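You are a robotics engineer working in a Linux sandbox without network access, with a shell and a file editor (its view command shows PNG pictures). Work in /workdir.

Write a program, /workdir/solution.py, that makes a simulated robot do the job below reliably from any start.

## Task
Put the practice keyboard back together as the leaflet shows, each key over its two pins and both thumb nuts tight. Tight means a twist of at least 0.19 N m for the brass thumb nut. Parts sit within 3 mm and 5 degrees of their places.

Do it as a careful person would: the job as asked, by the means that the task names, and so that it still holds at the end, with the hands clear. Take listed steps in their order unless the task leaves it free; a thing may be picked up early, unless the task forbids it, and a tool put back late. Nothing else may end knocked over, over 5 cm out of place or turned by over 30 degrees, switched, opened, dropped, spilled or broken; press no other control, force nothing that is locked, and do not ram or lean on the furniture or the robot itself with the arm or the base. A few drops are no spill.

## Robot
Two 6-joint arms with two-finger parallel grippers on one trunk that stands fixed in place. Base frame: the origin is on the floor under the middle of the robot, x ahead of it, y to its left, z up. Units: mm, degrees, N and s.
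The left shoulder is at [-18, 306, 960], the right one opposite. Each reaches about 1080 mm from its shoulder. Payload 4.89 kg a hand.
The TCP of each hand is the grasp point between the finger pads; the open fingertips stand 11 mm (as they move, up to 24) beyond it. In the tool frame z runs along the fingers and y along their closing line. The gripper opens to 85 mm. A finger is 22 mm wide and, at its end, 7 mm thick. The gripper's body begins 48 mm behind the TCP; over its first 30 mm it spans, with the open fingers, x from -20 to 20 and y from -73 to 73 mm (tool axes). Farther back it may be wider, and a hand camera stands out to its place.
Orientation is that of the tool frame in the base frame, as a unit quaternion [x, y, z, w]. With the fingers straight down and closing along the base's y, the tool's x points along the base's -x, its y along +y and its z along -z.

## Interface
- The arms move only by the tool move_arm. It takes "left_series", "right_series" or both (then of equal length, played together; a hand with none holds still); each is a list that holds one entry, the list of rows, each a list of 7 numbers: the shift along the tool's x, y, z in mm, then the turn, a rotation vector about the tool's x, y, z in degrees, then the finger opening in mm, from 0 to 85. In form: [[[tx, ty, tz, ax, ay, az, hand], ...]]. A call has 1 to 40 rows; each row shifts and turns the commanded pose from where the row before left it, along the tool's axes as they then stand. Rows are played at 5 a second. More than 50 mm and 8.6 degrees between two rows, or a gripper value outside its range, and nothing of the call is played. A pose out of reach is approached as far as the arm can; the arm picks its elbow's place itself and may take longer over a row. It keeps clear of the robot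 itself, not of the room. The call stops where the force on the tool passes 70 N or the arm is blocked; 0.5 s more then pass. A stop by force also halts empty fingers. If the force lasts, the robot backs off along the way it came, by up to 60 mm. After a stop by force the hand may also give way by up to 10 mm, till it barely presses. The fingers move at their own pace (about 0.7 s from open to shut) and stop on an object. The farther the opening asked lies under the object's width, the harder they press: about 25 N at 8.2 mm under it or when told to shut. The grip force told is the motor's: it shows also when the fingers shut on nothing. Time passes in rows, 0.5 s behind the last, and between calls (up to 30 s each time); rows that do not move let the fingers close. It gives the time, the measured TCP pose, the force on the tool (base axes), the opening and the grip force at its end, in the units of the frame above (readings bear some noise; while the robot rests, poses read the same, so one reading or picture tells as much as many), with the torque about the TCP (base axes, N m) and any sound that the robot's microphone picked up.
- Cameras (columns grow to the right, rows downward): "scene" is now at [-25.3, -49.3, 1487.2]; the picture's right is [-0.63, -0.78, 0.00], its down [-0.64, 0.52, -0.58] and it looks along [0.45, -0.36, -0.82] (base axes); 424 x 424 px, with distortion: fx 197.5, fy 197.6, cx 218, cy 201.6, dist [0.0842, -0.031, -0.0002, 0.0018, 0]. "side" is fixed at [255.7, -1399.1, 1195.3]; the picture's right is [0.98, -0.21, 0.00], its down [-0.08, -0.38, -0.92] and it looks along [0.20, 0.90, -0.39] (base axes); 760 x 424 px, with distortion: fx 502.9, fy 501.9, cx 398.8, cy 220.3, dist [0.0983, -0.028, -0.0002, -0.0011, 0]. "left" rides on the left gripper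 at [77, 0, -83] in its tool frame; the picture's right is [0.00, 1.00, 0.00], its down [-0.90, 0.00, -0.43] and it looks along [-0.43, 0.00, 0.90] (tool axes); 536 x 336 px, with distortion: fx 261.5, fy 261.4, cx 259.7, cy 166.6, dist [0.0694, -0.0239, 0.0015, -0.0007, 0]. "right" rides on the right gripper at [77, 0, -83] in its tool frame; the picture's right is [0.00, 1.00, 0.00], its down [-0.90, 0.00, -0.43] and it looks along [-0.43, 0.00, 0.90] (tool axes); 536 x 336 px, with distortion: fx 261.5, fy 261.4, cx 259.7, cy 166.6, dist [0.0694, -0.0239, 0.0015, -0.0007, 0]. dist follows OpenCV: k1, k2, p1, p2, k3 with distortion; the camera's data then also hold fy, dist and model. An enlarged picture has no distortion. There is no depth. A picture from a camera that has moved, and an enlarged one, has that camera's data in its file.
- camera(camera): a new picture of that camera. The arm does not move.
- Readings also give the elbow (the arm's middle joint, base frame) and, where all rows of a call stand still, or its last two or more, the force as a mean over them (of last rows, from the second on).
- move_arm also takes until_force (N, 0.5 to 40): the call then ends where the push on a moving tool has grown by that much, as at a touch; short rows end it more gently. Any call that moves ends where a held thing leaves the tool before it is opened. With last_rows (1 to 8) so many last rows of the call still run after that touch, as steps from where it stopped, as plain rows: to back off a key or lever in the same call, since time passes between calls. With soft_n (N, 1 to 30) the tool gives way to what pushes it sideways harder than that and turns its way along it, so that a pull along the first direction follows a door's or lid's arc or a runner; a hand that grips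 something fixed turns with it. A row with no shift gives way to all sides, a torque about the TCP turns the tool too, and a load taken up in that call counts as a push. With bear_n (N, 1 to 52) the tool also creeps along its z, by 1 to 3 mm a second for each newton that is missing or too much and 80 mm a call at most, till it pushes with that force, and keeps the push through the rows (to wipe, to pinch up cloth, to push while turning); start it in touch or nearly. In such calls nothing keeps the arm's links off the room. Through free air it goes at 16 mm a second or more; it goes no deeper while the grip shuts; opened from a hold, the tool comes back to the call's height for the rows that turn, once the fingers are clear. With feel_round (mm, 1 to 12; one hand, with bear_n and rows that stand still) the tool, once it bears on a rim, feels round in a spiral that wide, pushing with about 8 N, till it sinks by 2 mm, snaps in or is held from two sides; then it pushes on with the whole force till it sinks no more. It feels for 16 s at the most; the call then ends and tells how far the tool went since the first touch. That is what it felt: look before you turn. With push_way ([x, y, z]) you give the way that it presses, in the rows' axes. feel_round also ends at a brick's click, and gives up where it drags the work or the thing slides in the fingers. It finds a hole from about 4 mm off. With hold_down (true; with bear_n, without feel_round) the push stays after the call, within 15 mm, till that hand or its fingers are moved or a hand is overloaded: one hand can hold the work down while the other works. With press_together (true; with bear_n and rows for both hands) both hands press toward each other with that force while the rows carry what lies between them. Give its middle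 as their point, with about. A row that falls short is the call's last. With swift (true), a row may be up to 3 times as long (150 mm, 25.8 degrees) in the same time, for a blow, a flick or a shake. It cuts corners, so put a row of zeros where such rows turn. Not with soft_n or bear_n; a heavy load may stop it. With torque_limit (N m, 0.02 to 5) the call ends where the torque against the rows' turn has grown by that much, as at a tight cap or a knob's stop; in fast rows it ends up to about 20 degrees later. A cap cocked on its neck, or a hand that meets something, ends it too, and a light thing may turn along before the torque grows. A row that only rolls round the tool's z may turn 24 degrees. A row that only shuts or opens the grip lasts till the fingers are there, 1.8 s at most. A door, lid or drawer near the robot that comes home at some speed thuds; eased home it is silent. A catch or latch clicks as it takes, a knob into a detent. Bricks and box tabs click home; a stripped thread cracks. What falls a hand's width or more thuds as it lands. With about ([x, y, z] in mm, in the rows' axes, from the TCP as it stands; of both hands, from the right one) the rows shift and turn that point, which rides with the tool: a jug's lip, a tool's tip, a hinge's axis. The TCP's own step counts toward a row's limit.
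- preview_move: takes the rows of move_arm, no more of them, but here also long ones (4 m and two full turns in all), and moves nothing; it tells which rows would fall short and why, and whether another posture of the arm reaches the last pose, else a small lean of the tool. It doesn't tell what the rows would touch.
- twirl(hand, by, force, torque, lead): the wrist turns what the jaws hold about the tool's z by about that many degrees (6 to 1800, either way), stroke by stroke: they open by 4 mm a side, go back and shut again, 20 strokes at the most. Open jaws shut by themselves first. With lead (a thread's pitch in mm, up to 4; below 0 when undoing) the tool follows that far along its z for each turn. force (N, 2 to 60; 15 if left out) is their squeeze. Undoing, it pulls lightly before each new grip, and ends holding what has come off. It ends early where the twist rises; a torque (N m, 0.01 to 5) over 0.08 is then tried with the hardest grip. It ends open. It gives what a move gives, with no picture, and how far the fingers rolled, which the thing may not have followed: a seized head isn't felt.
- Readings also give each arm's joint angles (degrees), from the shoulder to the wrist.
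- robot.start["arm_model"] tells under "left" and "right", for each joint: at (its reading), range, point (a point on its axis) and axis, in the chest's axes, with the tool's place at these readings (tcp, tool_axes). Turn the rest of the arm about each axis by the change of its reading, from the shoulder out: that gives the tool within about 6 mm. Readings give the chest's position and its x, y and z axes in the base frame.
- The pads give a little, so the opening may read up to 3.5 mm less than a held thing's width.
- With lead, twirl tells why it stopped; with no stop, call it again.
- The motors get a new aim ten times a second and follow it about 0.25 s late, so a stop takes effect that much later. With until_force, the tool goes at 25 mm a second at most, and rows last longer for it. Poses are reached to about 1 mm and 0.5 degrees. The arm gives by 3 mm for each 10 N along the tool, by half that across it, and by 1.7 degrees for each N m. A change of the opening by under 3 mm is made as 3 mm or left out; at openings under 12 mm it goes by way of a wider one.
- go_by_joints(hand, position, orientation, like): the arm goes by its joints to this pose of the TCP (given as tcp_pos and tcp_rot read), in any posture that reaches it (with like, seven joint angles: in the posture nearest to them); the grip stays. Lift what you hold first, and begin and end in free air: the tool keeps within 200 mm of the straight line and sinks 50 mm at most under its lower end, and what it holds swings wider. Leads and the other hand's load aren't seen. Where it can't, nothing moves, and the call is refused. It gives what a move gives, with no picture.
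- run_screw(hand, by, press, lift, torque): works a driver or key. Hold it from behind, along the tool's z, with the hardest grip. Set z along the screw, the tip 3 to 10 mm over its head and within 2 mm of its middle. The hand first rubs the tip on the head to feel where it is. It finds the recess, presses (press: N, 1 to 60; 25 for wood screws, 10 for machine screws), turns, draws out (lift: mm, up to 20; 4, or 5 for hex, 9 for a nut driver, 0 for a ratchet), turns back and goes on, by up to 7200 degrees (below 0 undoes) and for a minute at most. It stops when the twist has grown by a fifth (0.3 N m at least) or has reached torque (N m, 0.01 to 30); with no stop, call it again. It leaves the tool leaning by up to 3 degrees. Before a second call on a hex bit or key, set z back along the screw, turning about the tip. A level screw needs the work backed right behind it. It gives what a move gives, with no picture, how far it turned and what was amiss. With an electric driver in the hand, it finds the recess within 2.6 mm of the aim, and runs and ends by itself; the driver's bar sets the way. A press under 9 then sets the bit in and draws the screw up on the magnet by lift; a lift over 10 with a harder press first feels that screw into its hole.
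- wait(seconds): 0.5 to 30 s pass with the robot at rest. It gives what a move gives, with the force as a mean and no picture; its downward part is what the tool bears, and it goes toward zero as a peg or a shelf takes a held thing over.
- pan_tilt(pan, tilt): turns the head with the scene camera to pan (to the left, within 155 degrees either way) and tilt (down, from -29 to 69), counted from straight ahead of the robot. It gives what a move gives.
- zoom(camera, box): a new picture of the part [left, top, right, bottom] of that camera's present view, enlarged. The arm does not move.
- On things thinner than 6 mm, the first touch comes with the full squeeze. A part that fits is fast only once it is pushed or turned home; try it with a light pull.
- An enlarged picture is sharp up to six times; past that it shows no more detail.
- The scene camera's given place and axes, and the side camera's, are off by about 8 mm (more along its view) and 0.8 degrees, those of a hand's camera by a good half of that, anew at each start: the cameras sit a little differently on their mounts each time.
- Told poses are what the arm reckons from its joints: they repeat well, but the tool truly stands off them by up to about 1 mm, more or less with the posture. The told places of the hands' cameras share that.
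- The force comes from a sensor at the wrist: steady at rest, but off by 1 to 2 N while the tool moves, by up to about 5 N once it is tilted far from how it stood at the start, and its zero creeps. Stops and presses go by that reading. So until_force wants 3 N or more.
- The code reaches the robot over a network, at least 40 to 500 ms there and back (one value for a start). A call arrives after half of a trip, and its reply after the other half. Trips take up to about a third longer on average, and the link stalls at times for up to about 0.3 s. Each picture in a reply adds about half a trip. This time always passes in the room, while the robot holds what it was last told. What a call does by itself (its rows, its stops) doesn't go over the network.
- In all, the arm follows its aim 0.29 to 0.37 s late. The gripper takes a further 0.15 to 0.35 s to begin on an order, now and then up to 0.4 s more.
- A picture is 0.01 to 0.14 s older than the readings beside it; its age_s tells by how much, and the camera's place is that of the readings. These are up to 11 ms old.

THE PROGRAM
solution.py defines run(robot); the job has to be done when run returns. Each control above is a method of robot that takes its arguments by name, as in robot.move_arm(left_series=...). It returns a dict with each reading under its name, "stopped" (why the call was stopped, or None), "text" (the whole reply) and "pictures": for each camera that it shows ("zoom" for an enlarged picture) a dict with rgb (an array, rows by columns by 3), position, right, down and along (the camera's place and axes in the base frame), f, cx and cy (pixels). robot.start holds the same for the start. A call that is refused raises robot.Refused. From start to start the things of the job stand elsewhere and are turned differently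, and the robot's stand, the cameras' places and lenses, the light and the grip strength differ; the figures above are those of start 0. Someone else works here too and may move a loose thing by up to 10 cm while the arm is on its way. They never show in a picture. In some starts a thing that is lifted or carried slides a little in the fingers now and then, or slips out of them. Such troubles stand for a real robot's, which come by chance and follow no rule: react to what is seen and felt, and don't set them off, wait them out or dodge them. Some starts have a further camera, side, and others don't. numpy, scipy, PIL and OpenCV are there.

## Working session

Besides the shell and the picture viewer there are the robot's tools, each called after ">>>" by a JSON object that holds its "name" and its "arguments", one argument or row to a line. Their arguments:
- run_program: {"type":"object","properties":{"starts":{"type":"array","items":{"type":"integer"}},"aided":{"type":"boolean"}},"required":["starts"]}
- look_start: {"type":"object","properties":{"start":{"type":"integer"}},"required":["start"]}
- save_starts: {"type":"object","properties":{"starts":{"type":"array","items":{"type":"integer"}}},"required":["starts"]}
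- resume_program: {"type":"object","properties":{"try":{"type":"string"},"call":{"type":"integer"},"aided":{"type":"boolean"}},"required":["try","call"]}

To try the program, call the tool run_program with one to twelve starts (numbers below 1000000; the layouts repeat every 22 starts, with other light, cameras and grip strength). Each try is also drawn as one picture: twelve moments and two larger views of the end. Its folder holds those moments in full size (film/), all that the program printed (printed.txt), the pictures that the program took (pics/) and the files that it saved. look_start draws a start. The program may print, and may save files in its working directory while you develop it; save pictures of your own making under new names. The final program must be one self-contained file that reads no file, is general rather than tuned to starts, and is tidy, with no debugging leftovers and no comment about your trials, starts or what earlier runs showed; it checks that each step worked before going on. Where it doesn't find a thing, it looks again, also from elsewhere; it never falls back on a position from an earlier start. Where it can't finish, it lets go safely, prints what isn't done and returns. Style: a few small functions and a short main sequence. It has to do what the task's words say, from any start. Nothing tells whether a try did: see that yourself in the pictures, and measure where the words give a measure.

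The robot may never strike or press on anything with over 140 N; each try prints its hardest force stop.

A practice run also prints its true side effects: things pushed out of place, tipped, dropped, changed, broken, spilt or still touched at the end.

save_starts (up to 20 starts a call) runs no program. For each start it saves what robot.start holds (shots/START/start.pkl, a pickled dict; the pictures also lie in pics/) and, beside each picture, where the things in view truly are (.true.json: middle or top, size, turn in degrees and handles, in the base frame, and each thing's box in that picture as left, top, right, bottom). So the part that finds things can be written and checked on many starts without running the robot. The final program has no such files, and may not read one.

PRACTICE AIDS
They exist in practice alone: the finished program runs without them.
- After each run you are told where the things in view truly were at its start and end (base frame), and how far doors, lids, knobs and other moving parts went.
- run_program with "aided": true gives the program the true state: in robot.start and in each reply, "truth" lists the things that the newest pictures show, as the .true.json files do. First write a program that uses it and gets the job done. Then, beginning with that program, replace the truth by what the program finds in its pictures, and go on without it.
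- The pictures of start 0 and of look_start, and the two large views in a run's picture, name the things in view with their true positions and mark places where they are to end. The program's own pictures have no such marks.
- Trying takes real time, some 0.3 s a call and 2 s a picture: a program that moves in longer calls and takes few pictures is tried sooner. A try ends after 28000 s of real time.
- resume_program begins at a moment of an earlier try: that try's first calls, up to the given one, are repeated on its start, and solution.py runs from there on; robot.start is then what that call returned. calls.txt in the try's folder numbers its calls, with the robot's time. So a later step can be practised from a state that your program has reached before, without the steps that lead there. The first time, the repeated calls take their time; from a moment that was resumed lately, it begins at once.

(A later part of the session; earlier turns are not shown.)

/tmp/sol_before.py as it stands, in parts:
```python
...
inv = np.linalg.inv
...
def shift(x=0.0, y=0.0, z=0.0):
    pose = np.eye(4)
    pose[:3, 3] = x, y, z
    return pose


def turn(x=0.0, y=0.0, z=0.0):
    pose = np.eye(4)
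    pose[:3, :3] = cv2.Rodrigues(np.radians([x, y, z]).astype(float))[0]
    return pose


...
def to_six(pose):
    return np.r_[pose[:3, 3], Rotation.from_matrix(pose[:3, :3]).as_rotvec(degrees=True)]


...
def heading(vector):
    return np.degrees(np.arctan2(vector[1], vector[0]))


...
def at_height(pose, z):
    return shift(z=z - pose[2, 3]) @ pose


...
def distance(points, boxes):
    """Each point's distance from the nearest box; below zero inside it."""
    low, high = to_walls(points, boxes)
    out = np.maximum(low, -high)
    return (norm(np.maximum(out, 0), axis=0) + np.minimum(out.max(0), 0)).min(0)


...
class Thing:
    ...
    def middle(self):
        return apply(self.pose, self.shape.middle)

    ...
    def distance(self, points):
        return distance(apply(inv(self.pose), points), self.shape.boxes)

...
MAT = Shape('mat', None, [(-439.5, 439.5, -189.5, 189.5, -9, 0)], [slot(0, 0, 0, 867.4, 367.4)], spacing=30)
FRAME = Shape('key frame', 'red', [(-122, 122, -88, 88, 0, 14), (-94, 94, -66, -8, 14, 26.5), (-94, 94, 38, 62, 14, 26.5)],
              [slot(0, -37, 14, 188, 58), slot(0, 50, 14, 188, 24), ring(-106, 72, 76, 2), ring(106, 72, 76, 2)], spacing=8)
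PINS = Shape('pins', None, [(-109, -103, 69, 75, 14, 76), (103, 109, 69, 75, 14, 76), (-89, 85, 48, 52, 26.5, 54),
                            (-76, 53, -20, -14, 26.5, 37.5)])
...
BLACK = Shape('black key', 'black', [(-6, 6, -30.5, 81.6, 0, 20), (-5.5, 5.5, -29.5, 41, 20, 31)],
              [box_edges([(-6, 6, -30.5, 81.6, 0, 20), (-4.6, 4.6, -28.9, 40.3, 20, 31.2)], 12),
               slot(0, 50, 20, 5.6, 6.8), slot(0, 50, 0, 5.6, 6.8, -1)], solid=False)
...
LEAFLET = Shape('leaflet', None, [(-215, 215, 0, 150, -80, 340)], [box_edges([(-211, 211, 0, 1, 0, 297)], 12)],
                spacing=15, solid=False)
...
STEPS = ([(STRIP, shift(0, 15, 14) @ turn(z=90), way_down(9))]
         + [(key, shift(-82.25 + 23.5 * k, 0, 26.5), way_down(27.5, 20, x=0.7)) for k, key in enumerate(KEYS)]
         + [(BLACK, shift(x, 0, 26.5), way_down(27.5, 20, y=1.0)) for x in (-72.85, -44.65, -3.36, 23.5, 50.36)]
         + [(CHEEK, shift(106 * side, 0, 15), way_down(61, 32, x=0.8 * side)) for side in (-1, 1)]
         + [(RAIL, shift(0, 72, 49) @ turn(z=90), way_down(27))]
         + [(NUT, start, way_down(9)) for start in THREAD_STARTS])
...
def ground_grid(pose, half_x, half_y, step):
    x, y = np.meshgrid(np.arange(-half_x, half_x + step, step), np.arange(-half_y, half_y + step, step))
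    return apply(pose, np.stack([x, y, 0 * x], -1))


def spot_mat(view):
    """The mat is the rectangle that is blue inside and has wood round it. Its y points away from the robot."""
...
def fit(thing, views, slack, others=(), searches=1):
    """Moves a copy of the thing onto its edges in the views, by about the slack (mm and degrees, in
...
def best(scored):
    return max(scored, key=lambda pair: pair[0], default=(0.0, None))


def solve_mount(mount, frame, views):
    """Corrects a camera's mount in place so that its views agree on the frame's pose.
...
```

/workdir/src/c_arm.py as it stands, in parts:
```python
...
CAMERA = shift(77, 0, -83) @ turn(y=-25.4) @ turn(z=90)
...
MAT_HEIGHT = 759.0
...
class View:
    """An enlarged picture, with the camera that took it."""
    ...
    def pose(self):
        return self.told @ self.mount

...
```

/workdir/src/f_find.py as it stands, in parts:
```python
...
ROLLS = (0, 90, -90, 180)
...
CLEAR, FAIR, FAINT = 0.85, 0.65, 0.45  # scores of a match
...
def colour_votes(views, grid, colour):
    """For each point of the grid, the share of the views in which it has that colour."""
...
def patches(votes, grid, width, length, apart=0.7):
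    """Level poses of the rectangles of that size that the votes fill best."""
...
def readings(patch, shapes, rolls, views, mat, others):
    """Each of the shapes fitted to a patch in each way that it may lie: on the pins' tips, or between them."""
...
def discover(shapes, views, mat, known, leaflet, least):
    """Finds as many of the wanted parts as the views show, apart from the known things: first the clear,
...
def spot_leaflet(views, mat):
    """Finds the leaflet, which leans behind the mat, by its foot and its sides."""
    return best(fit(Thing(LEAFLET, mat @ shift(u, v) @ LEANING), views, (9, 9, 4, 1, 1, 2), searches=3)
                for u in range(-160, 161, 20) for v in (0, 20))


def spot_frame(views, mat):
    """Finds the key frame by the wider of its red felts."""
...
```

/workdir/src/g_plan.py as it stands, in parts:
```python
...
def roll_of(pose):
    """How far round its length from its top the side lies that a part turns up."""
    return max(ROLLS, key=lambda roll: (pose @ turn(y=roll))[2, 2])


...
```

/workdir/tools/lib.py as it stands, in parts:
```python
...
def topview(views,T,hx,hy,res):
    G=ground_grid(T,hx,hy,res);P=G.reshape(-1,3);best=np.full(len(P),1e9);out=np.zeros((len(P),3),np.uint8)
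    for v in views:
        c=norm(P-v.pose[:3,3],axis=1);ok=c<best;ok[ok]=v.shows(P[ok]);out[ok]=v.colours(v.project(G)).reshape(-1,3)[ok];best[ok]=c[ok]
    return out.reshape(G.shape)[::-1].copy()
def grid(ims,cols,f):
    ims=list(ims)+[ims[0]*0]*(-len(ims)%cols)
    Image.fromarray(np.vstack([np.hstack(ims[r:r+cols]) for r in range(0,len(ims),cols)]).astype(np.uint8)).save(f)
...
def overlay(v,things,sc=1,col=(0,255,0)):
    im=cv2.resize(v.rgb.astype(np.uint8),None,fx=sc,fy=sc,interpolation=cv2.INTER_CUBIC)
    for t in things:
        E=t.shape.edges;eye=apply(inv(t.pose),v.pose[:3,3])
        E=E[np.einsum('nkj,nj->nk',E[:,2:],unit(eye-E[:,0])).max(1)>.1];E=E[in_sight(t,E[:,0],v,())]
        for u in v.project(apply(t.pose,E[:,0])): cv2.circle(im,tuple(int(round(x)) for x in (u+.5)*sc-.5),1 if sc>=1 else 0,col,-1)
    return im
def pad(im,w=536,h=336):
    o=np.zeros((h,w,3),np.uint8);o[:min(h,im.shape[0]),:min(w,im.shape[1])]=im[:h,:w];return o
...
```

View /workdir/view/m035b.png

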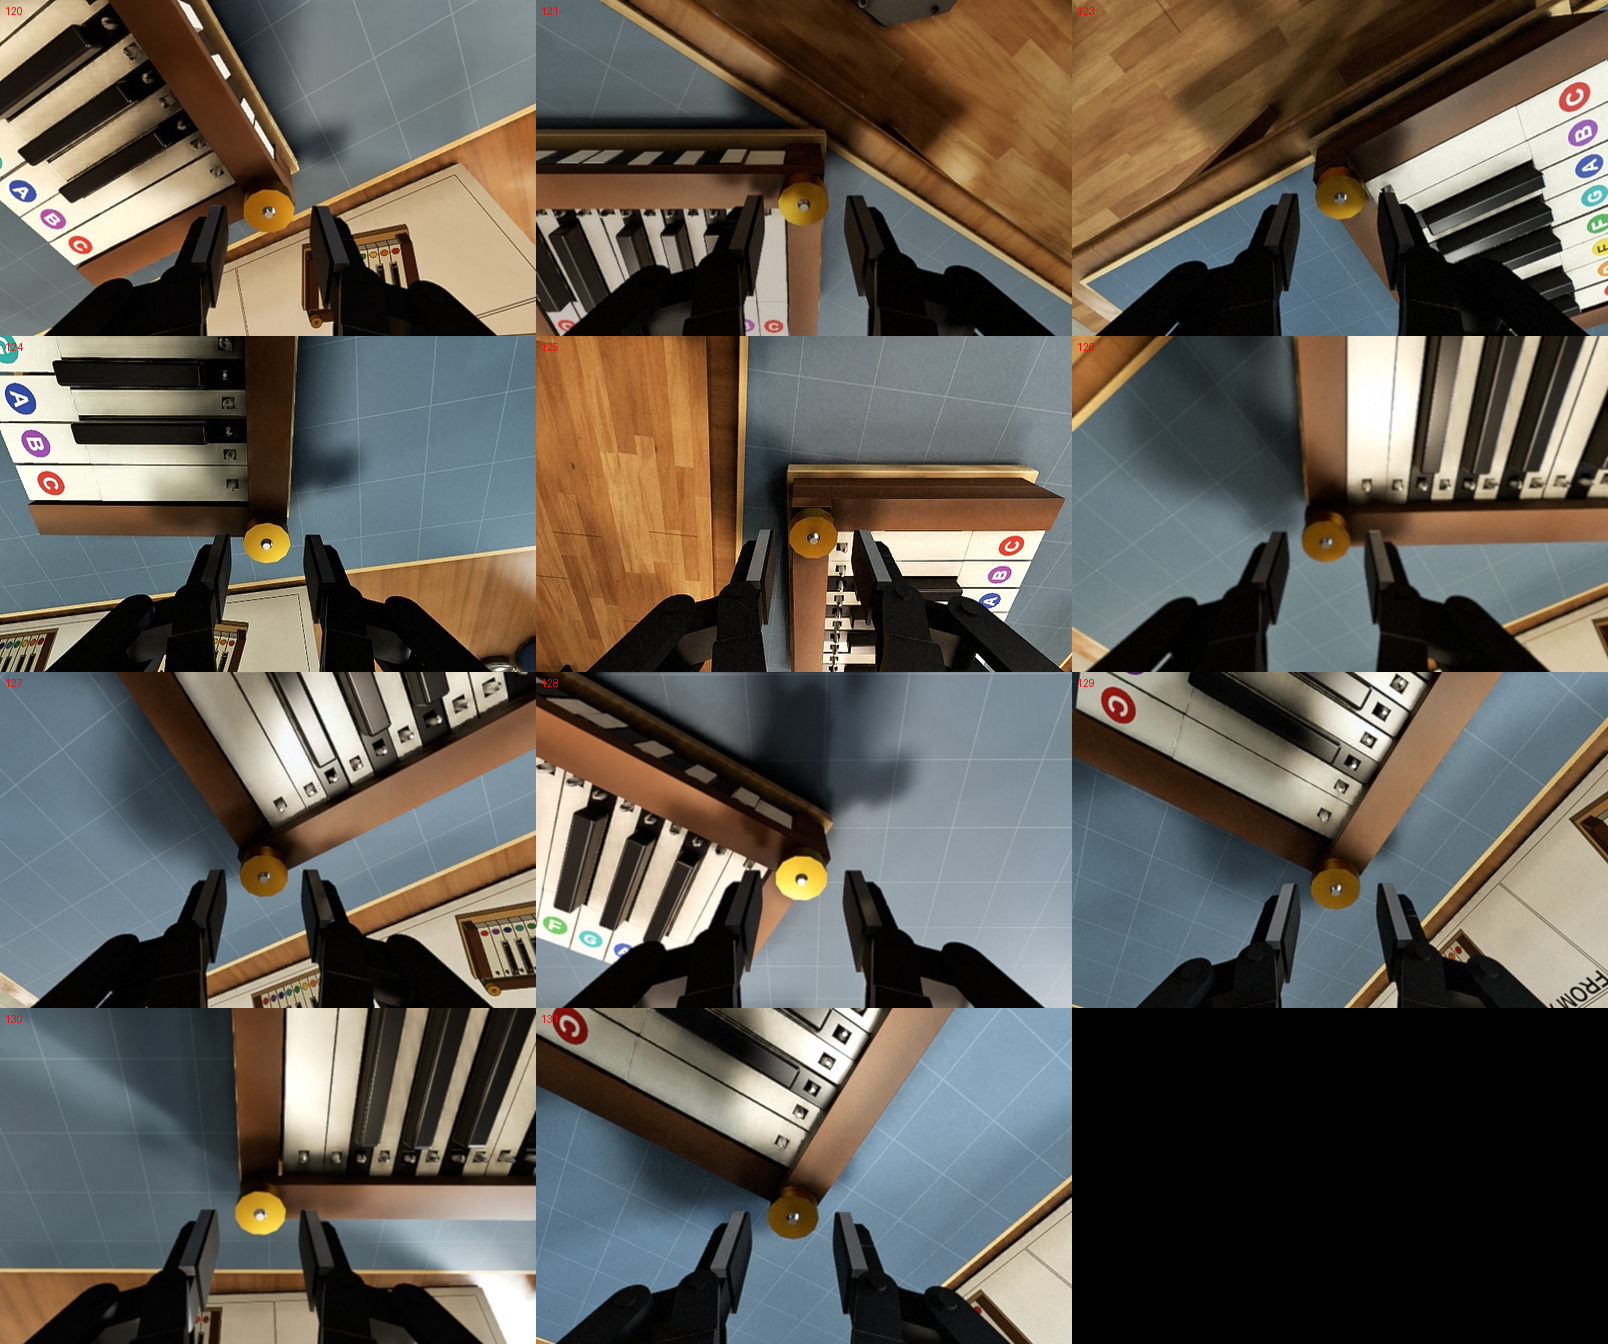

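```bash
cd /workdir && mkdir -p keep035/122 && python - <<'EOF'
from PIL import Image, ImageDraw
import glob,re,os,shutil
num=lambda f:int(re.findall(r'\d+',os.path.basename(f))[0])
for f in glob.glob('/workdir/runs/035_start122/pics/*'):
    if num(f)<330: shutil.copy(f,'keep035/122/')
fs=sorted(glob.glob('keep035/122/*zoom*.png'),key=num)
sel=[0,1,2,3,4,22,23,24,25]
m=Image.new('RGB',(536*3,336*3))
for k,i in enumerate(sel):
    im=Image.open(fs[i]).convert('RGB'); im.thumbnail((536,336)); ImageDraw.Draw(im).text((5,5),os.path.basename(fs[i]),fill=(255,0,0)); m.paste(im,(k%3*536,k//3*336))
m.save('view/m122.png')
EOF
cat src/x_dev.py; cat tools/build.py; ls tools
```

```text
import pickle, base64, zlib, time, traceback
np.set_printoptions(precision=2, suppress=True, linewidth=190)
DEV = dict(n=0, calls=0, bench=None, t0=time.time(), clock=0)
def LOG(*a, keep=None, things=()):
    tag = ''
    if keep is not None:
        DEV['n'] += 1; tag = f" #{DEV['n']}"
        pickle.dump(dict(views=[dict(v.__dict__, rgb=v.rgb.astype(np.uint8)) for v in keep], things=[(t.shape.name, t.pose) for t in things],
                         state=STATE(), text=' '.join(map(str, a))), open(f"k{DEV['n']:03d}.pkl", 'wb'))
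    open('log.txt', 'a').write(f"[{DEV['calls']}|{DEV['clock']:.0f}|{time.time() - DEV['t0']:.0f}] " + ' '.join(map(str, a)) + tag + '\n')
def STATE():
    b = DEV['bench']
    return dict(leaflet=b.leaflet and b.leaflet.pose, mat=b.mat, frame=b.frame, loose=[(t.shape.name, t.pose) for t in b.loose], seated=len(b.seated), built=[t.pose for t in b.seated],
                arms=[dict(mount=a.mount, calibrated=a.calibrated, aim=a.aim, opening=a.opening, held=a.held and (a.held.shape.name, a.held.pose)) for a in b.arms],
                start={'arm_model': b.robot.start['arm_model'], 'chest position': b.robot.start['chest position'],
                       'lens': {a.name: dict({k: a.lens[k] for k in ('f', 'cx', 'cy')}, size=a.lens['rgb'].shape) for a in b.arms}})
class Counting:
    def __init__(s, robot): s.r = robot; s.start = dict(robot.start); s.Refused = robot.Refused
    def __getattr__(s, k):
        def call(**kw):
            if time.time() - DEV['t0'] > DEV.get('limit', 5400): raise SystemError('dev time limit')
            DEV['calls'] += 1; r = getattr(s.r, k)(**kw); DEV['clock'] = r.get('clock', DEV['clock'])
            if r.get('stopped') or r.get('sound') or 'hear' in r['text'] or 'sound' in r['text']:
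                LOG('   !', k, str(r.get('stopped'))[:100], [l for l in r['text'].splitlines() if 'sound' in l or 'hear' in l])
            if k == 'move_arm' and 'out of reach' in r['text']: LOG('   SHORT', [l for l in r['text'].splitlines() if 'out of reach' in l])
            return r
        return call
def dev_bench(robot):
    robot = Counting(robot)
    if RESUME:
        st = pickle.loads(zlib.decompress(base64.b64decode(RESUME))); SH = {s.name: s for s, _, _ in STEPS}
        robot.start.update(st['start']); robot.start['pictures'] = {n: dict(l, rgb=np.zeros(l['size'])) for n, l in st['start']['lens'].items()}
    b = DEV['bench'] = Bench(robot)
    if RESUME:
        b.mat, b.frame, b.loose = st['mat'], st['frame'], [Thing(SH[n], p) for n, p in st['loose']]
        b.leaflet = Thing(LEAFLET, st['leaflet']) if st.get('leaflet') is not None else None
        for k in range(st['seated']): b.add_seated(Thing(STEPS[k][0], st['built'][k] if 'built' in st else STEPS[k][1]))
        for a, d in zip(b.arms, st['arms']):
            a.__dict__.update(d); a.held = a.held and Thing(SH[a.held[0]], a.held[1])
    return b
_persist = persist
def persist(bench, step, *details):
    k = [s[1] is details[1] for s in STEPS].index(True) if step is assemble else 19
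    if k >= DEV.get('upto', 99): raise SystemError('upto')
    if k < len(bench.seated): return True
    LOG('=== STEP', k, details[0].name if k < 19 else 'tighten', keep=[])
    return _persist(bench, step, *details)
_look_over = look_over
def look_over(bench):
    if not RESUME: _look_over(bench)


import sys,glob,pickle,zlib,base64
# build.py [runs/X/kNNN.pkl] [key=value ...]  (values go into DEV)
res=None;opts=[a for a in sys.argv[1:] if '=' in a]
for a in sys.argv[1:]:
    if '=' not in a: res=base64.b64encode(zlib.compress(pickle.dumps(pickle.load(open(a,'rb'))['state']))).decode()
open('/workdir/solution.py','w').write(''.join(open(f).read() for f in sorted(glob.glob('/workdir/src/*.py')))+f'\nRESUME = {res!r}\nDEV.update({", ".join(opts)})\n')
033: 11/12 DONE, 74 failed (rail not found) (src = bak/v7)
leaflet now fitted (422 wide, shifts per layout); grip force 21..42 N. 034: dev 96,118,100,104,101,109 (src = bak/v8)
034: 6/6 DONE
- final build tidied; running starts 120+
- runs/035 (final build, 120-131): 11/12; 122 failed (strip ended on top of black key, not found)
base.py
build.py
crop.py
digest.py
e1.py
final.py
frame_fit.pkl
lay.py
lib.py
low.py
m_det.py
m_frame.py
m_frame2.py
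m_grip.py
m_pins.py
meas.py
mont.py
seats.py
show.py
slides.py
sub.py
survey.py
t1.py
t10.py
t11.py
t12.py
t13.py
t14.py
t15.py
t16.py
t17.py
t18.py
t19.py
t2.py
t20.py
t21.py
t22.py
t23.py
t24.py
t25.py
t26.py
t27.py
t28.py
t29.py
t3.py
t30.py
t31.py
t32.py
t33.py
t34.py
t35.py
t36.py
t37.py
t38.py
t39.py
t4.py
t40.py
t5.py
t50.py
t51.py
t52.py
t53.py
t54.py
t6.py
t7.py
t8.py
t9.py
x_collect.py
```

View /workdir/view/m122.png

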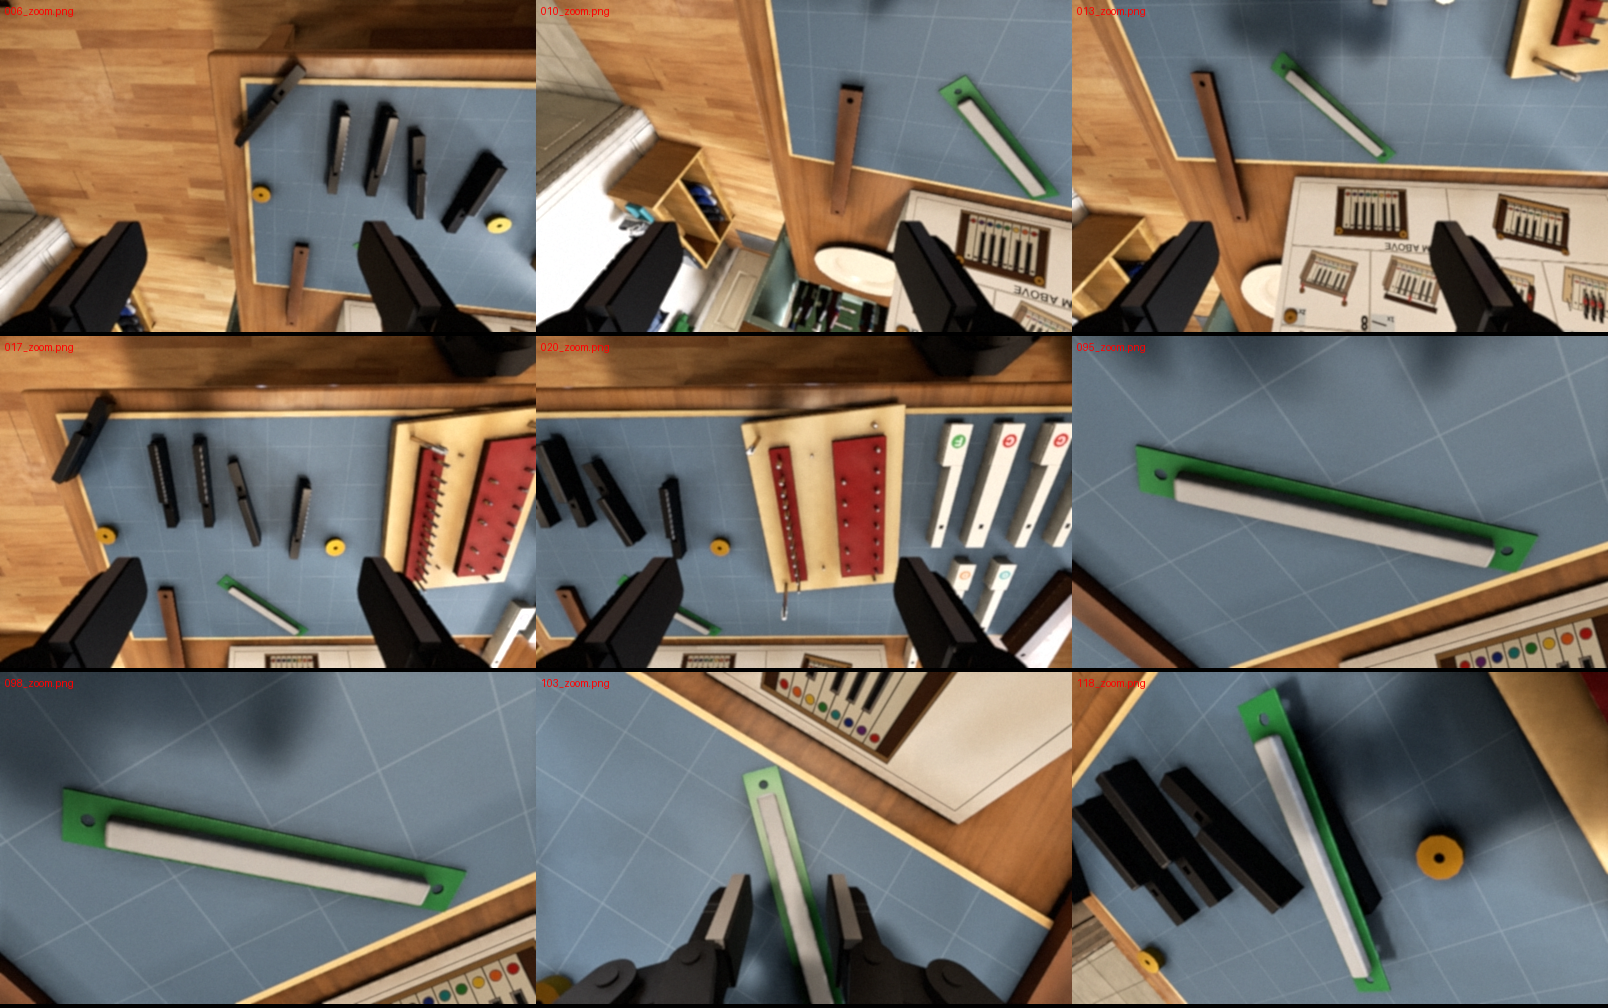

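```bash
cd /workdir && cat tools/lib.py | head -50; cat keep035/122/006_zoom.json; echo; nproc; grep -n "def discover" -A32 src/*.py | cut -c1-220; grep -n "def put_down" -A14 src/i_act.py; grep -n "def take_stock" -A14 src/h_look.py | cut -c1-260
```

```text
import pickle,glob,sys,time,os
from PIL import Image
for f in sorted(glob.glob('/workdir/src/[a-w]_*.py')): exec(compile(open(f).read(),f,'exec'))
np.set_printoptions(precision=2,suppress=True,linewidth=190)
def asview(d,mounts=None):
    v=View.__new__(View);v.__dict__.update(d);v.rgb=v.rgb.astype(np.float32)
    if mounts: v.mount=mounts[d['arm']]
    return v
def survey(i):
    d=pickle.load(open(glob.glob(f'/workdir/runs/00[89]_start{i}/survey.pkl')[0],'rb'))
    d['mounts']={'left':np.eye(4),'right':np.eye(4)}
    if os.path.exists(f'/workdir/cal/{i}.pkl'): d.update(pickle.load(open(f'/workdir/cal/{i}.pkl','rb')))
    d['views']=[asview(v,d['mounts']) for v in d['views']];return d
def topview(views,T,hx,hy,res):
    G=ground_grid(T,hx,hy,res);P=G.reshape(-1,3);best=np.full(len(P),1e9);out=np.zeros((len(P),3),np.uint8)
    for v in views:
        c=norm(P-v.pose[:3,3],axis=1);ok=c<best;ok[ok]=v.shows(P[ok]);out[ok]=v.colours(v.project(G)).reshape(-1,3)[ok];best[ok]=c[ok]
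    return out.reshape(G.shape)[::-1].copy()
def grid(ims,cols,f):
    ims=list(ims)+[ims[0]*0]*(-len(ims)%cols)
    Image.fromarray(np.vstack([np.hstack(ims[r:r+cols]) for r in range(0,len(ims),cols)]).astype(np.uint8)).save(f)
def closeups(name):
    m=pickle.load(open('/workdir/cal/0.pkl','rb'))['mounts']['right'];out=[]
    for f in sorted(glob.glob(f'/workdir/runs/006_start0/{name}_?.pkl')):
        v=View(pickle.load(open(f,'rb')));v.mount=m;out.append(v)
    return out
def overlay(v,things,sc=1,col=(0,255,0)):
    im=cv2.resize(v.rgb.astype(np.uint8),None,fx=sc,fy=sc,interpolation=cv2.INTER_CUBIC)
    for t in things:
        E=t.shape.edges;eye=apply(inv(t.pose),v.pose[:3,3])
        E=E[np.einsum('nkj,nj->nk',E[:,2:],unit(eye-E[:,0])).max(1)>.1];E=E[in_sight(t,E[:,0],v,())]
        for u in v.project(apply(t.pose,E[:,0])): cv2.circle(im,tuple(int(round(x)) for x in (u+.5)*sc-.5),1 if sc>=1 else 0,col,-1)
    return im
def pad(im,w=536,h=336):
    o=np.zeros((h,w,3),np.uint8);o[:min(h,im.shape[0]),:min(w,im.shape[1])]=im[:h,:w];return o
DEBUG=True
SH={s.name:s for s in KEYS+[BLACK,STRIP,CHEEK,RAIL,NUT,FRAME]}
class Fake:
    def __init__(s,st): s.start=st
    def preview_move(s,**k): return {'text':'every row is in reach'}
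def bench_of(i):
    d=survey(i);b=Bench(Fake(d['start']));b.mat=d['matfit'];f=pickle.load(open(f'/workdir/cal/found{i}.pkl','rb'))
    b.frame=f[0][1];b.loose=[Thing(SH[n],p) for n,p in f[1:]]
    for a in b.arms: a.calibrated=any(v.arm==a.name and v.tag=='survey' for v in d['views'])
    return b
def LOG(*a,**k): print(*a)
def kept(run,n):
    d=pickle.load(open(glob.glob(f'/workdir/runs/{run}/k{int(n):03d}.pkl')[0],'rb'))
    d['views']=[asview(v) for v in d['views']];d['things']=[Thing(SH[n],p) for n,p in d['things']];return d
def bench_from(d):
{"position": [806.1, -572.1, 1068.1], "right": [-0.6889, 0.7127, -0.1325], "down": [0.563, 0.6412, 0.5215], "along": [0.4566, 0.2846, -0.8429], "f": 264.3, "cx": 264.7, "cy": 164.8, "age_s": 0.051}
2
src/f_find.py:107:def discover(shapes, views, mat, known, leaflet, least):
src/f_find.py-108-    """Finds as many of the wanted parts as the views show, apart from the known things: first the clear,
src/f_find.py-109-    upright ones, then those that lie otherwise or on top of something, and last faint ones, down to the least score."""
src/f_find.py-110-    found = []
src/f_find.py-111-    for colour, length in sorted({(shape.colour, shape.size[1]) for shape in shapes}, reverse=True):
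src/f_find.py-112-        alike = [shape for shape in shapes if (shape.colour, shape.size[1]) == (colour, length)]
src/f_find.py-113-        width, _, height = alike[0].size
src/f_find.py-114-        grids = {lift: ground_grid(mat @ shift(0, 65, lift + height / 2 - 2), 500, 280, 2.5) for lift in LIFTS}
src/f_find.py-115-        votes_at = functools.cache(lambda lift: colour_votes(views, grids[lift], colour))
src/f_find.py-116-        for lift, rolls, enough, apart in ((0, ROLLS[:1], CLEAR, 0.7), (0, ROLLS, FAIR, 0.7), (0, ROLLS, FAIR, 0.25),
src/f_find.py-117-                                           *((lift, ROLLS, FAIR, 0.5) for lift in LIFTS[1:]),
src/f_find.py-118-                                           *((lift, ROLLS, FAINT, 0.5 if lift else 0.25) for lift in LIFTS)):
src/f_find.py-119-            if not alike or enough < least:
src/f_find.py-120-                continue
src/f_find.py-121-            grid, votes = grids[lift], votes_at(lift)
src/f_find.py-122-            for thing in known + found:
src/f_find.py-123-                votes[votes > 0] *= thing.distance(grid[votes > 0]) > 4
src/f_find.py-124-            spots = (spot for spot in patches(votes, grid, width, length, apart) if leaflet.distance(spot[None, :3, 3]) > 12)
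src/f_find.py-125-            scored = [pair for patch in itertools.islice(spots, len(alike) + 3)
src/f_find.py-126-                      for pair in readings(patch, list(dict.fromkeys(alike)), rolls, views, mat, known + found)]
src/f_find.py-127-            for score, thing in sorted(scored, key=lambda pair: -pair[0]):
src/f_find.py-128-                thing.score = score
src/f_find.py-129-                if score > enough and thing.shape in alike and not any(map(thing.overlaps, known + found + [leaflet])):
src/f_find.py-130-                    found.append(thing)
src/f_find.py-131-                    alike.remove(thing.shape)
src/f_find.py-132-    return found
src/f_find.py-133-
src/f_find.py-134-
src/f_find.py-135-def spot_leaflet(views, mat):
src/f_find.py-136-    """Finds the leaflet, which leans behind the mat, by its foot and its sides."""
src/f_find.py-137-    return best(fit(Thing(LEAFLET, mat @ shift(u, v) @ LEANING), views, (9, 9, 4, 1, 1, 2), searches=3)
src/f_find.py-138-                for u in range(-160, 161, 20) for v in (0, 20))
src/f_find.py-139-
49:def put_down(bench, arm, roll):
50-    """Lays the held part on a free place of the mat."""
51-    part = plan_put_down(bench, arm, roll)
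52-    goal = part.pose @ inv(arm.held.pose)
53-    travel(bench, arm, goal)
54-    feel_to(arm, settle(arm, goal), force=4, step=4)
55-    LOG('put down', to_six(inv(goal) @ arm.pose), apply(inv(bench.mat), part.middle))
56-    let_go(arm, 10)
57-    bench.loose.append(part)
58-    rise(arm, step=20)
59-
60-
61-def turn_over(bench, arm, roll):
62-    """The other hand takes the held part by an end, rolls it upright and hands it back."""
63-    helper, shape = bench.other(arm), arm.held.shape
92:def take_stock(bench, views, least=FAINT):
93-    """Forgets the loose parts that the views should show and don't, and searches them for missing ones."""
94-    for thing in list(bench.loose):
95-        near = [view for view in nearest_views(views, thing.middle) if view.shows(thing.corners).all()]
96-        if near and fit(thing, near, (1, 1, 1, 0.3, 0.3, 0.3), bench.things(but=thing), searches=0)[0] < 0.4:
97-            LOG('gone', thing.shape.name)
98-            bench.loose.remove(thing)
99-    LOG('sought', len(bench.missing()))
100-    bench.loose += discover(bench.missing(), views, bench.mat, bench.things(), bench.furniture()[2], least)
101-    LOG('stock', len(bench.loose) + len(bench.seated), keep=views)
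102-
103-
104-def search_near(bench, point):
105-    """Takes stock round a point, leaving faint matches out. Gives the pictures."""
106-    u, v, _ = apply(inv(bench.mat), point)
```

```bash
cd /workdir && sed -n 50,80p tools/lib.py; cat > tools/replay.py <<'EOF'
from lib import *
import json,re
num=lambda f:int(re.findall(r'\d+',os.path.basename(f))[0])
class A: pass
def load(f,mount):
    d=json.load(open(f[:-4]+'.json'));d['rgb']=np.array(Image.open(f).convert('RGB'))
    v=View(d);a=A();a.mount=mount;a.pose=v.told@inv(CAMERA);a.width=85;return View(d,a)
def files(folder): return sorted(glob.glob(folder+'/*zoom.png'),key=num)
EOF
cat > tools/t60.py <<'EOF'
from replay import *
fs=files('/workdir/keep035/122')
R,L=np.eye(4),np.eye(4)
views=[load(f,L if 9<=k<16 else R) for k,f in enumerate(fs[:42])]
d=json.load(open('/workdir/keep035/122/000_scene.json'));d['rgb']=np.array(Image.open('/workdir/keep035/122/000_scene.png').convert('RGB'))
mat=at_height(spot_mat(View(d)),MAT_HEIGHT)
sv=views[:10]
frame=spot_frame(sv,mat)[1].pose
for m,vs in ((L,views[10:16]),(R,views[16:22])):
    frame,n=solve_mount(m,solve_mount(m,frame,vs)[0],vs);print(n,to_six(m),to_six(frame))
s,m=best(fit(Thing(MAT, mat @ shift(u, v)), sv, (12, 12, 0.5, 0.05, 0.05, 1), searches=4) for u in (0, -25, 25, -50, 50) for v in (0, -25, 25))
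mat=shift(*m.pose[:3, 3]) @ turn(z=heading(m.pose[:3, 0]));s,leaf=spot_leaflet(sv,mat);print(s,to_six(mat))
known=[Thing(FRAME,frame),Thing(PINS,frame)]
found=discover([s[0] for s in STEPS],sv,mat,known,leaf,FAINT)
for t in found: print(t.shape.name,round(t.score,2),t.middle,heading(t.pose[:3,0]).round(),roll_of(t.pose))
pickle.dump(dict(R=R,L=L,mat=mat,frame=frame,leaf=leaf.pose,found=[(t.shape.name,t.pose) for t in found]),open('/workdir/keep035/122/state.pkl','wb'))
grid([pad(overlay(v,found)) for v in sv[:6]],3,'/workdir/view/o122.png')
EOF
cd tools && time python t60.py
```

```text
def bench_from(d):
    st=d['state'];s=dict(survey(0)['start']);s.update(st['start']);b=Bench(Fake(s))
    b.mat, b.frame, b.loose = st['mat'], st['frame'], [Thing(SH[n], p) for n, p in st['loose']]
    for k in range(st['seated']): b.add_seated(Thing(STEPS[k][0], st['built'][k] if 'built' in st else STEPS[k][1]))
    for a, e in zip(b.arms, st['arms']):
        a.__dict__.update(e); a.held = a.held and Thing(SH[a.held[0]], a.held[1]);a.pose=a.aim.copy()
    return b
6 [ 4.66 -1.17 -0.78 -0.58  0.16  0.02] [ 655.6  -133.08  762.21    0.     -0.04 -128.88]
6 [ 4.59  0.24 12.69 -0.14  0.1   0.07] [ 656.32 -133.61  762.13    0.14   -0.18 -128.83]
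0.8849719245413713 [ 732.26 -117.12  758.34    0.      0.    -45.02]
teal dot key 1.0 [592.76 156.5  768.57] -45.0 0
orange dot key 0.99 [632.35 116.73 768.9 ] -45.0 0
wide red dot key 0.94 [498.2  -17.92 769.56] -45.0 0
yellow dot key 0.9 [379.   100.4  770.39] -45.0 0
red dot key 0.9 [458.86  22.16 769.46] -45.0 0
purple dot key 0.87 [716.97 150.6  769.05] -44.0 0
blue dot key 0.87 [418.91  61.34 769.57] -45.0 0
green dot key 0.75 [538.   -57.38 769.54] -45.0 0
contact strip 0.99 [ 956.94 -182.33  763.67] 2.0 0
rail 0.94 [1115.29 -243.95  764.06] -47.0 0
cheek block 0.95 [549.72 234.91 776.01] -59.0 0
cheek block 0.93 [346.95 154.23 767.12] 133.0 0
thumb nut 0.66 [1005.04 -436.6   763.4 ] -45.0 0
thumb nut 0.66 [ 800.39 -200.57  764.63] 47.0 0
black key 0.65 [ 836.24 -335.62  773.71] 149.0 0
black key 0.63 [ 905.99 -519.42  773.54] 95.0 0
black key 0.62 [ 886.78 -421.62  773.19] -45.0 0
black key 0.57 [ 852.5  -387.84  773.89] -45.0 0
black key 0.52 [638.85 466.82 770.11] -45.0 0
real	0m30.296s
user	0m52.178s
sys	0m0.771s
```

```bash
cd /workdir/tools && cat > t61.py <<'EOF'
from replay import *
S=pickle.load(open('/workdir/keep035/122/state.pkl','rb'));fs=files('/workdir/keep035/122')
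views=[load(f,S['L'] if 9<=k<16 else S['R']) for k,f in enumerate(fs[:42])];sv=views[:10];mat=S['mat'];leaf=Thing(LEAFLET,S['leaf'])
known=[Thing(FRAME,S['frame']),Thing(PINS,S['frame'])]+[Thing(SH[n],p) for n,p in S['found'] if n!='black key']
G=ground_grid(mat @ shift(0, 65, 13.5), 500, 280, 2.5);votes=colour_votes(sv,G,'black')
Image.fromarray(np.vstack([np.dstack([votes[::-1]*255]*3).astype(np.uint8),topview(sv,mat@shift(0,65,13.5),500,280,2.5)])).resize((802,900)).save('/workdir/view/v122.png')
for apart in (.7,.25):
  for p in itertools.islice((s for s in patches(votes.copy(),G,12,112.1,apart) if leaf.distance(s[None,:3,3])>12),9):
    r=sorted(readings(p,[BLACK],ROLLS,sv,mat,known),key=lambda x:-x[0])
    print(apart,p[:3,3].round(),round(heading(p[:3,0])),[(round(float(s),2),t.middle.round().tolist(),round(heading(t.pose[:3,0])),roll_of(t.pose)) for s,t in r[:2]])
EOF
python t61.py
```

```text
0.7 [ 854. -391.  772.] -45 [(0.57, [853.0, -388.0, 774.0], -45, 0), (0.4, [846.0, -391.0, 774.0], 135, 180)]
0.7 [ 909. -520.  772.] 95 [(0.63, [906.0, -519.0, 774.0], 95, 0), (0.47, [905.0, -519.0, 770.0], -85, 180)]
0.7 [ 836. -338.  772.] -29 [(0.65, [836.0, -336.0, 774.0], 149, 0), (0.47, [837.0, -336.0, 774.0], -32, 0)]
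0.7 [ 886. -423.  772.] -45 [(0.62, [887.0, -422.0, 773.0], -45, 0), (0.43, [887.0, -422.0, 773.0], 135, 0)]
0.7 [ 805. -274.  772.] 131 [(0.58, [807.0, -269.0, 774.0], -50, 0), (0.43, [807.0, -269.0, 775.0], 129, 0)]
0.7 [623. 456. 772.] 131 [(0.38, [624.0, 468.0, 753.0], -45, 90), (0.35, [619.0, 463.0, 755.0], 125, -90)]
0.7 [ 826. -381.  772.] -5 [(0.28, [822.0, -375.0, 775.0], -7, 0), (0.25, [829.0, -379.0, 765.0], -165, 90)]
0.7 [ 861. -412.  772.] 103 [(0.3, [864.0, -413.0, 775.0], -73, 0), (0.28, [864.0, -413.0, 775.0], 106, 0)]
0.7 [ 817. -350.  772.] -45 [(0.24, [824.0, -341.0, 776.0], 138, 0), (0.21, [805.0, -371.0, 764.0], 100, -90)]
0.25 [ 854. -391.  772.] -45 [(0.57, [853.0, -388.0, 774.0], -45, 0), (0.4, [846.0, -391.0, 774.0], 135, 180)]
0.25 [ 909. -520.  772.] 95 [(0.63, [906.0, -519.0, 774.0], 95, 0), (0.47, [905.0, -519.0, 770.0], -85, 180)]
0.25 [ 836. -338.  772.] -29 [(0.65, [836.0, -336.0, 774.0], 149, 0), (0.47, [837.0, -336.0, 774.0], -32, 0)]
0.25 [ 886. -423.  772.] -45 [(0.62, [887.0, -422.0, 773.0], -45, 0), (0.43, [887.0, -422.0, 773.0], 135, 0)]
0.25 [ 874. -368.  772.] -41 [(0.28, [877.0, -364.0, 773.0], -44, 0), (0.27, [875.0, -367.0, 773.0], 139, 0)]
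0.25 [ 937. -517.  772.] 95 [(0.38, [945.0, -516.0, 773.0], -86, 0), (0.33, [949.0, -514.0, 771.0], -85, 180)]
0.25 [ 833. -412.  772.] -45 [(0.39, [832.0, -408.0, 775.0], 135, 0), (0.37, [835.0, -409.0, 773.0], -44, 0)]
0.25 [ 851. -313.  772.] -29 [(0.37, [857.0, -301.0, 773.0], -31, 0), (0.33, [857.0, -300.0, 774.0], -32, 180)]
0.25 [ 805. -274.  772.] 131 [(0.58, [807.0, -269.0, 774.0], -50, 0), (0.43, [807.0, -269.0, 775.0], 129, 0)]
```

View /workdir/view/v122.png

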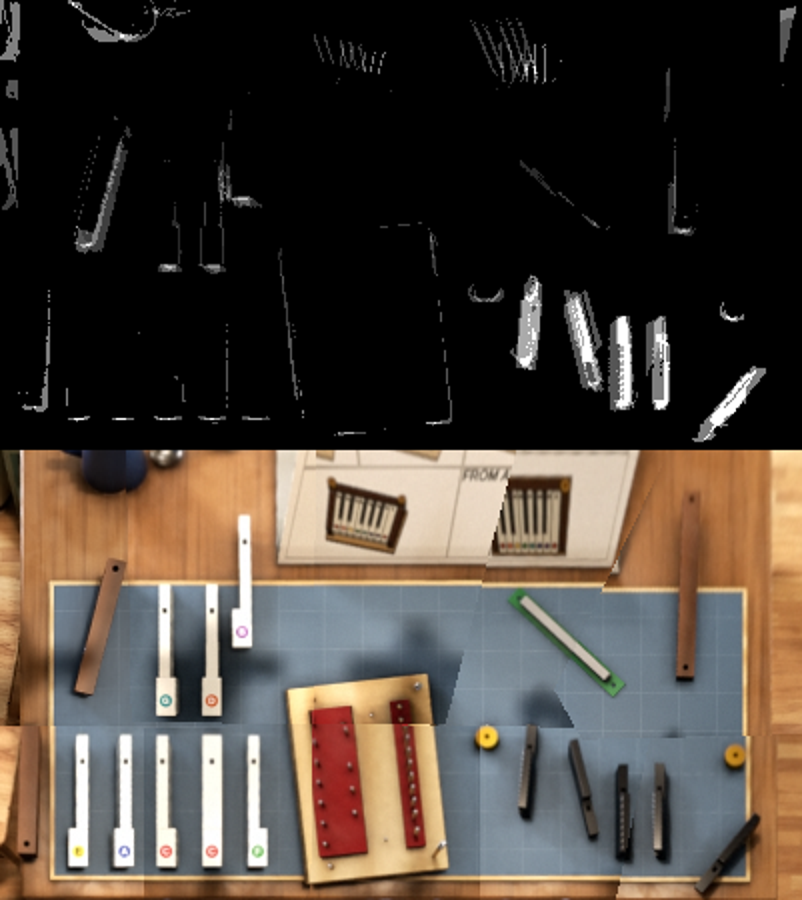

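```bash
cd /workdir && grep -h "put down" runs/*/log.txt | sed 's/.*put down //' | awk '{gsub(/[\[\]]/," "); printf "%s ", $3}'; echo; ls runs/*/log.txt | wc -l; grep -l "stock" runs/0{25,29,33,34}*/log.txt | wc -l; ls runs/033_start66 | head -5; grep -n "def readings" -A18 src/f_find.py | cut -c1-170; grep -n "def plan_put_down" -A18 src/g*.py | cut -c1-170; grep -n "plan_put_down" src/*.py
```

```text
-62.57 -50.17 -1.27 -0.97 -0.47 -1.07 -1.37 -0.71 -1.17 -0.69 -1.06 -1.58 0.04 -1.44 -50.84 -59.94 -48.53 -48.73 -49.43 -0.48 -1.46 -6.07 -0.29 0.84 -0.36 0.84 -1.36 -0.97 -0.83 -0.43 -1.63 -0.13 -0.73 -0.73 -0.23 0.08 -0.42 -1.42 -1.22 -0.32 -0.22 -0.52 -0.42 -0.62 -1.4 -1.84 -1.31 -0.53 -0.56 0.2 -2.59 0.63 -0.97 -0.07 0.83 -3.57 -0.17 -3.87 -8.07 -0.47 -1.96 1.18 -0.48 -1.33 0.06 -1.34 -0.08 -0.1 -1.1 0.3 1.1 -1.1 0.3 0.8 0.1 -6.01 -2.99 -0.96 -1.18 -0.92 -0.7 0.34 -0.81 0.02 -0.02 -0.42 -0.62 0.08 -0.54 -2.08 -0.59 0.5 0.55 -0.35 -0.45 -1.15 -3.67 -0.74 -0.76 -1.66 -0.36 -0.33 -0.41 -1.7 -0.38 -0.09 -3.65 0.25 -0.78 -0.75 -0.39 -2.82 -0.61 -0.81 -0.71 -0.79 0.47 -0.83 -0.93 -0.88 -1.08 -3.18 -0.35 -1.06 -0.98 -1.39 -1.13 -1.33 -1.53 -0.93 -2.29 -1.09 -1.35 -0.95 -1.11 -1.45 -0.91 -0.42 -0.57 -1.01 -1.12 -1.33 -4.48 -1.62 -2.19 -1.41 0.35 -0.26 -0.1 -1.19 -1.49 -0.79 -1.19 -3.59 -1.39 -1.59 -0.89 0.2 -1.23 -2.16 -0.86 0.7 -0.84 1.34 -1.09 -0.36 -0.74 -0.6 
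79
42
calls.txt
film.png
k001.pkl
k002.pkl
k003.pkl
91:def readings(patch, shapes, rolls, views, mat, others):
92-    """Each of the shapes fitted to a patch in each way that it may lie: on the pins' tips, or between them."""
93-    found, views = [], nearest_views(views, patch[:3, 3])
94-    beyond = (abs(apply(inv(mat), patch[:3, 3])[:2]) - MAT.size[:2] / 2).max()
95-    patch = at_height(patch, mat[2, 3] - np.interp(beyond, (-5, 15), (0, MAT.size[2] - 2)))
96-    rests = {perch(patch, shapes[0].size[1], [other for other in others if other.shape is not but]) for but in (None, PINS)}
97-    for shape, roll, yaw, (lift, tilt) in itertools.product(shapes, rolls, (0, 180), rests):
98-        slack = np.array([7, 9, 7, 7, 10, 3] if lift else
99-                         [7, 9, 4, 3, 10, 2.5] if beyond > -20 else [6, 8, 1.5, 0.5, 1.5, 2.5])
100-        if not (yaw and shape in (STRIP, RAIL, NUT) or roll == 180 and shape in (RAIL, NUT)):
101-            middle = patch @ shift(z=lift + shape.size[0 if roll % 180 else 2] / 2) @ turn(x=tilt)
102-            guess = Thing(shape, middle @ turn(z=yaw) @ turn(y=roll) @ shift(*-shape.middle))
103-            found.append(rated(guess, views, slack[[2, 1, 0, 5, 4, 3]] if roll % 180 else slack, others))
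104-    return found
105-
106-
107-def discover(shapes, views, mat, known, leaflet, least):
108-    """Finds as many of the wanted parts as the views show, apart from the known things: first the clear,
109-    upright ones, then those that lie otherwise or on top of something, and last faint ones, down to the least score."""
185:def plan_put_down(bench, arm, roll):
186-    """The held part as it would lie, rolled that far, on a free place of the mat within the arm's easy reach."""
187-    shape, around = arm.held.shape, bench.furniture() + bench.things()
188-    spots = ground_grid(bench.mat, 420, 160, 20).reshape(-1, 3)
189-    spots = spots[np.min([thing.distance(spots) for thing in around[2:]], 0) > 20]
190-    costs = norm(spots - arm.aim[:3, 3], axis=1) + 8 * np.maximum(abs(norm((spots - arm.base)[:, :2], axis=1) - 600), 210)
191-    facing = heading((arm.aim @ arm.held.pose)[:3, 1]) - 90
192-    for spot, yaw, room in cheapest_first((cost + abs(yaw) - 20 * room, spot, yaw, room) for cost, spot in zip(costs, spots)
193-                                          for yaw in range(-180, 180, 15) for room in (30, 17, 6)):
194-        part = Thing(shape, shift(*spot) @ turn(z=facing + yaw) @ turn(y=-roll) @ shift(*-shape.middle))
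195-        part.pose = shift(z=spot[2] - part.corners[:, 2].min()) @ part.pose
196-        if ((abs(apply(inv(bench.mat), part.corners)[:, :2]) < MAT.size[:2] / 2 - 5).all()
197-                and all(part.gap(other) > room for other in around[2:])
198-                and comes_down(arm, part.pose @ inv(arm.held.pose), arm.width + 10, around, 0.5)):
199-            return part
200-    raise Trouble(f'there is no free place for the {shape.name}')
201-
202-
203-def plan_turn_over(bench, arm, roll):
src/g_plan.py:185:def plan_put_down(bench, arm, roll):
src/i_act.py:51:    part = plan_put_down(bench, arm, roll)
```

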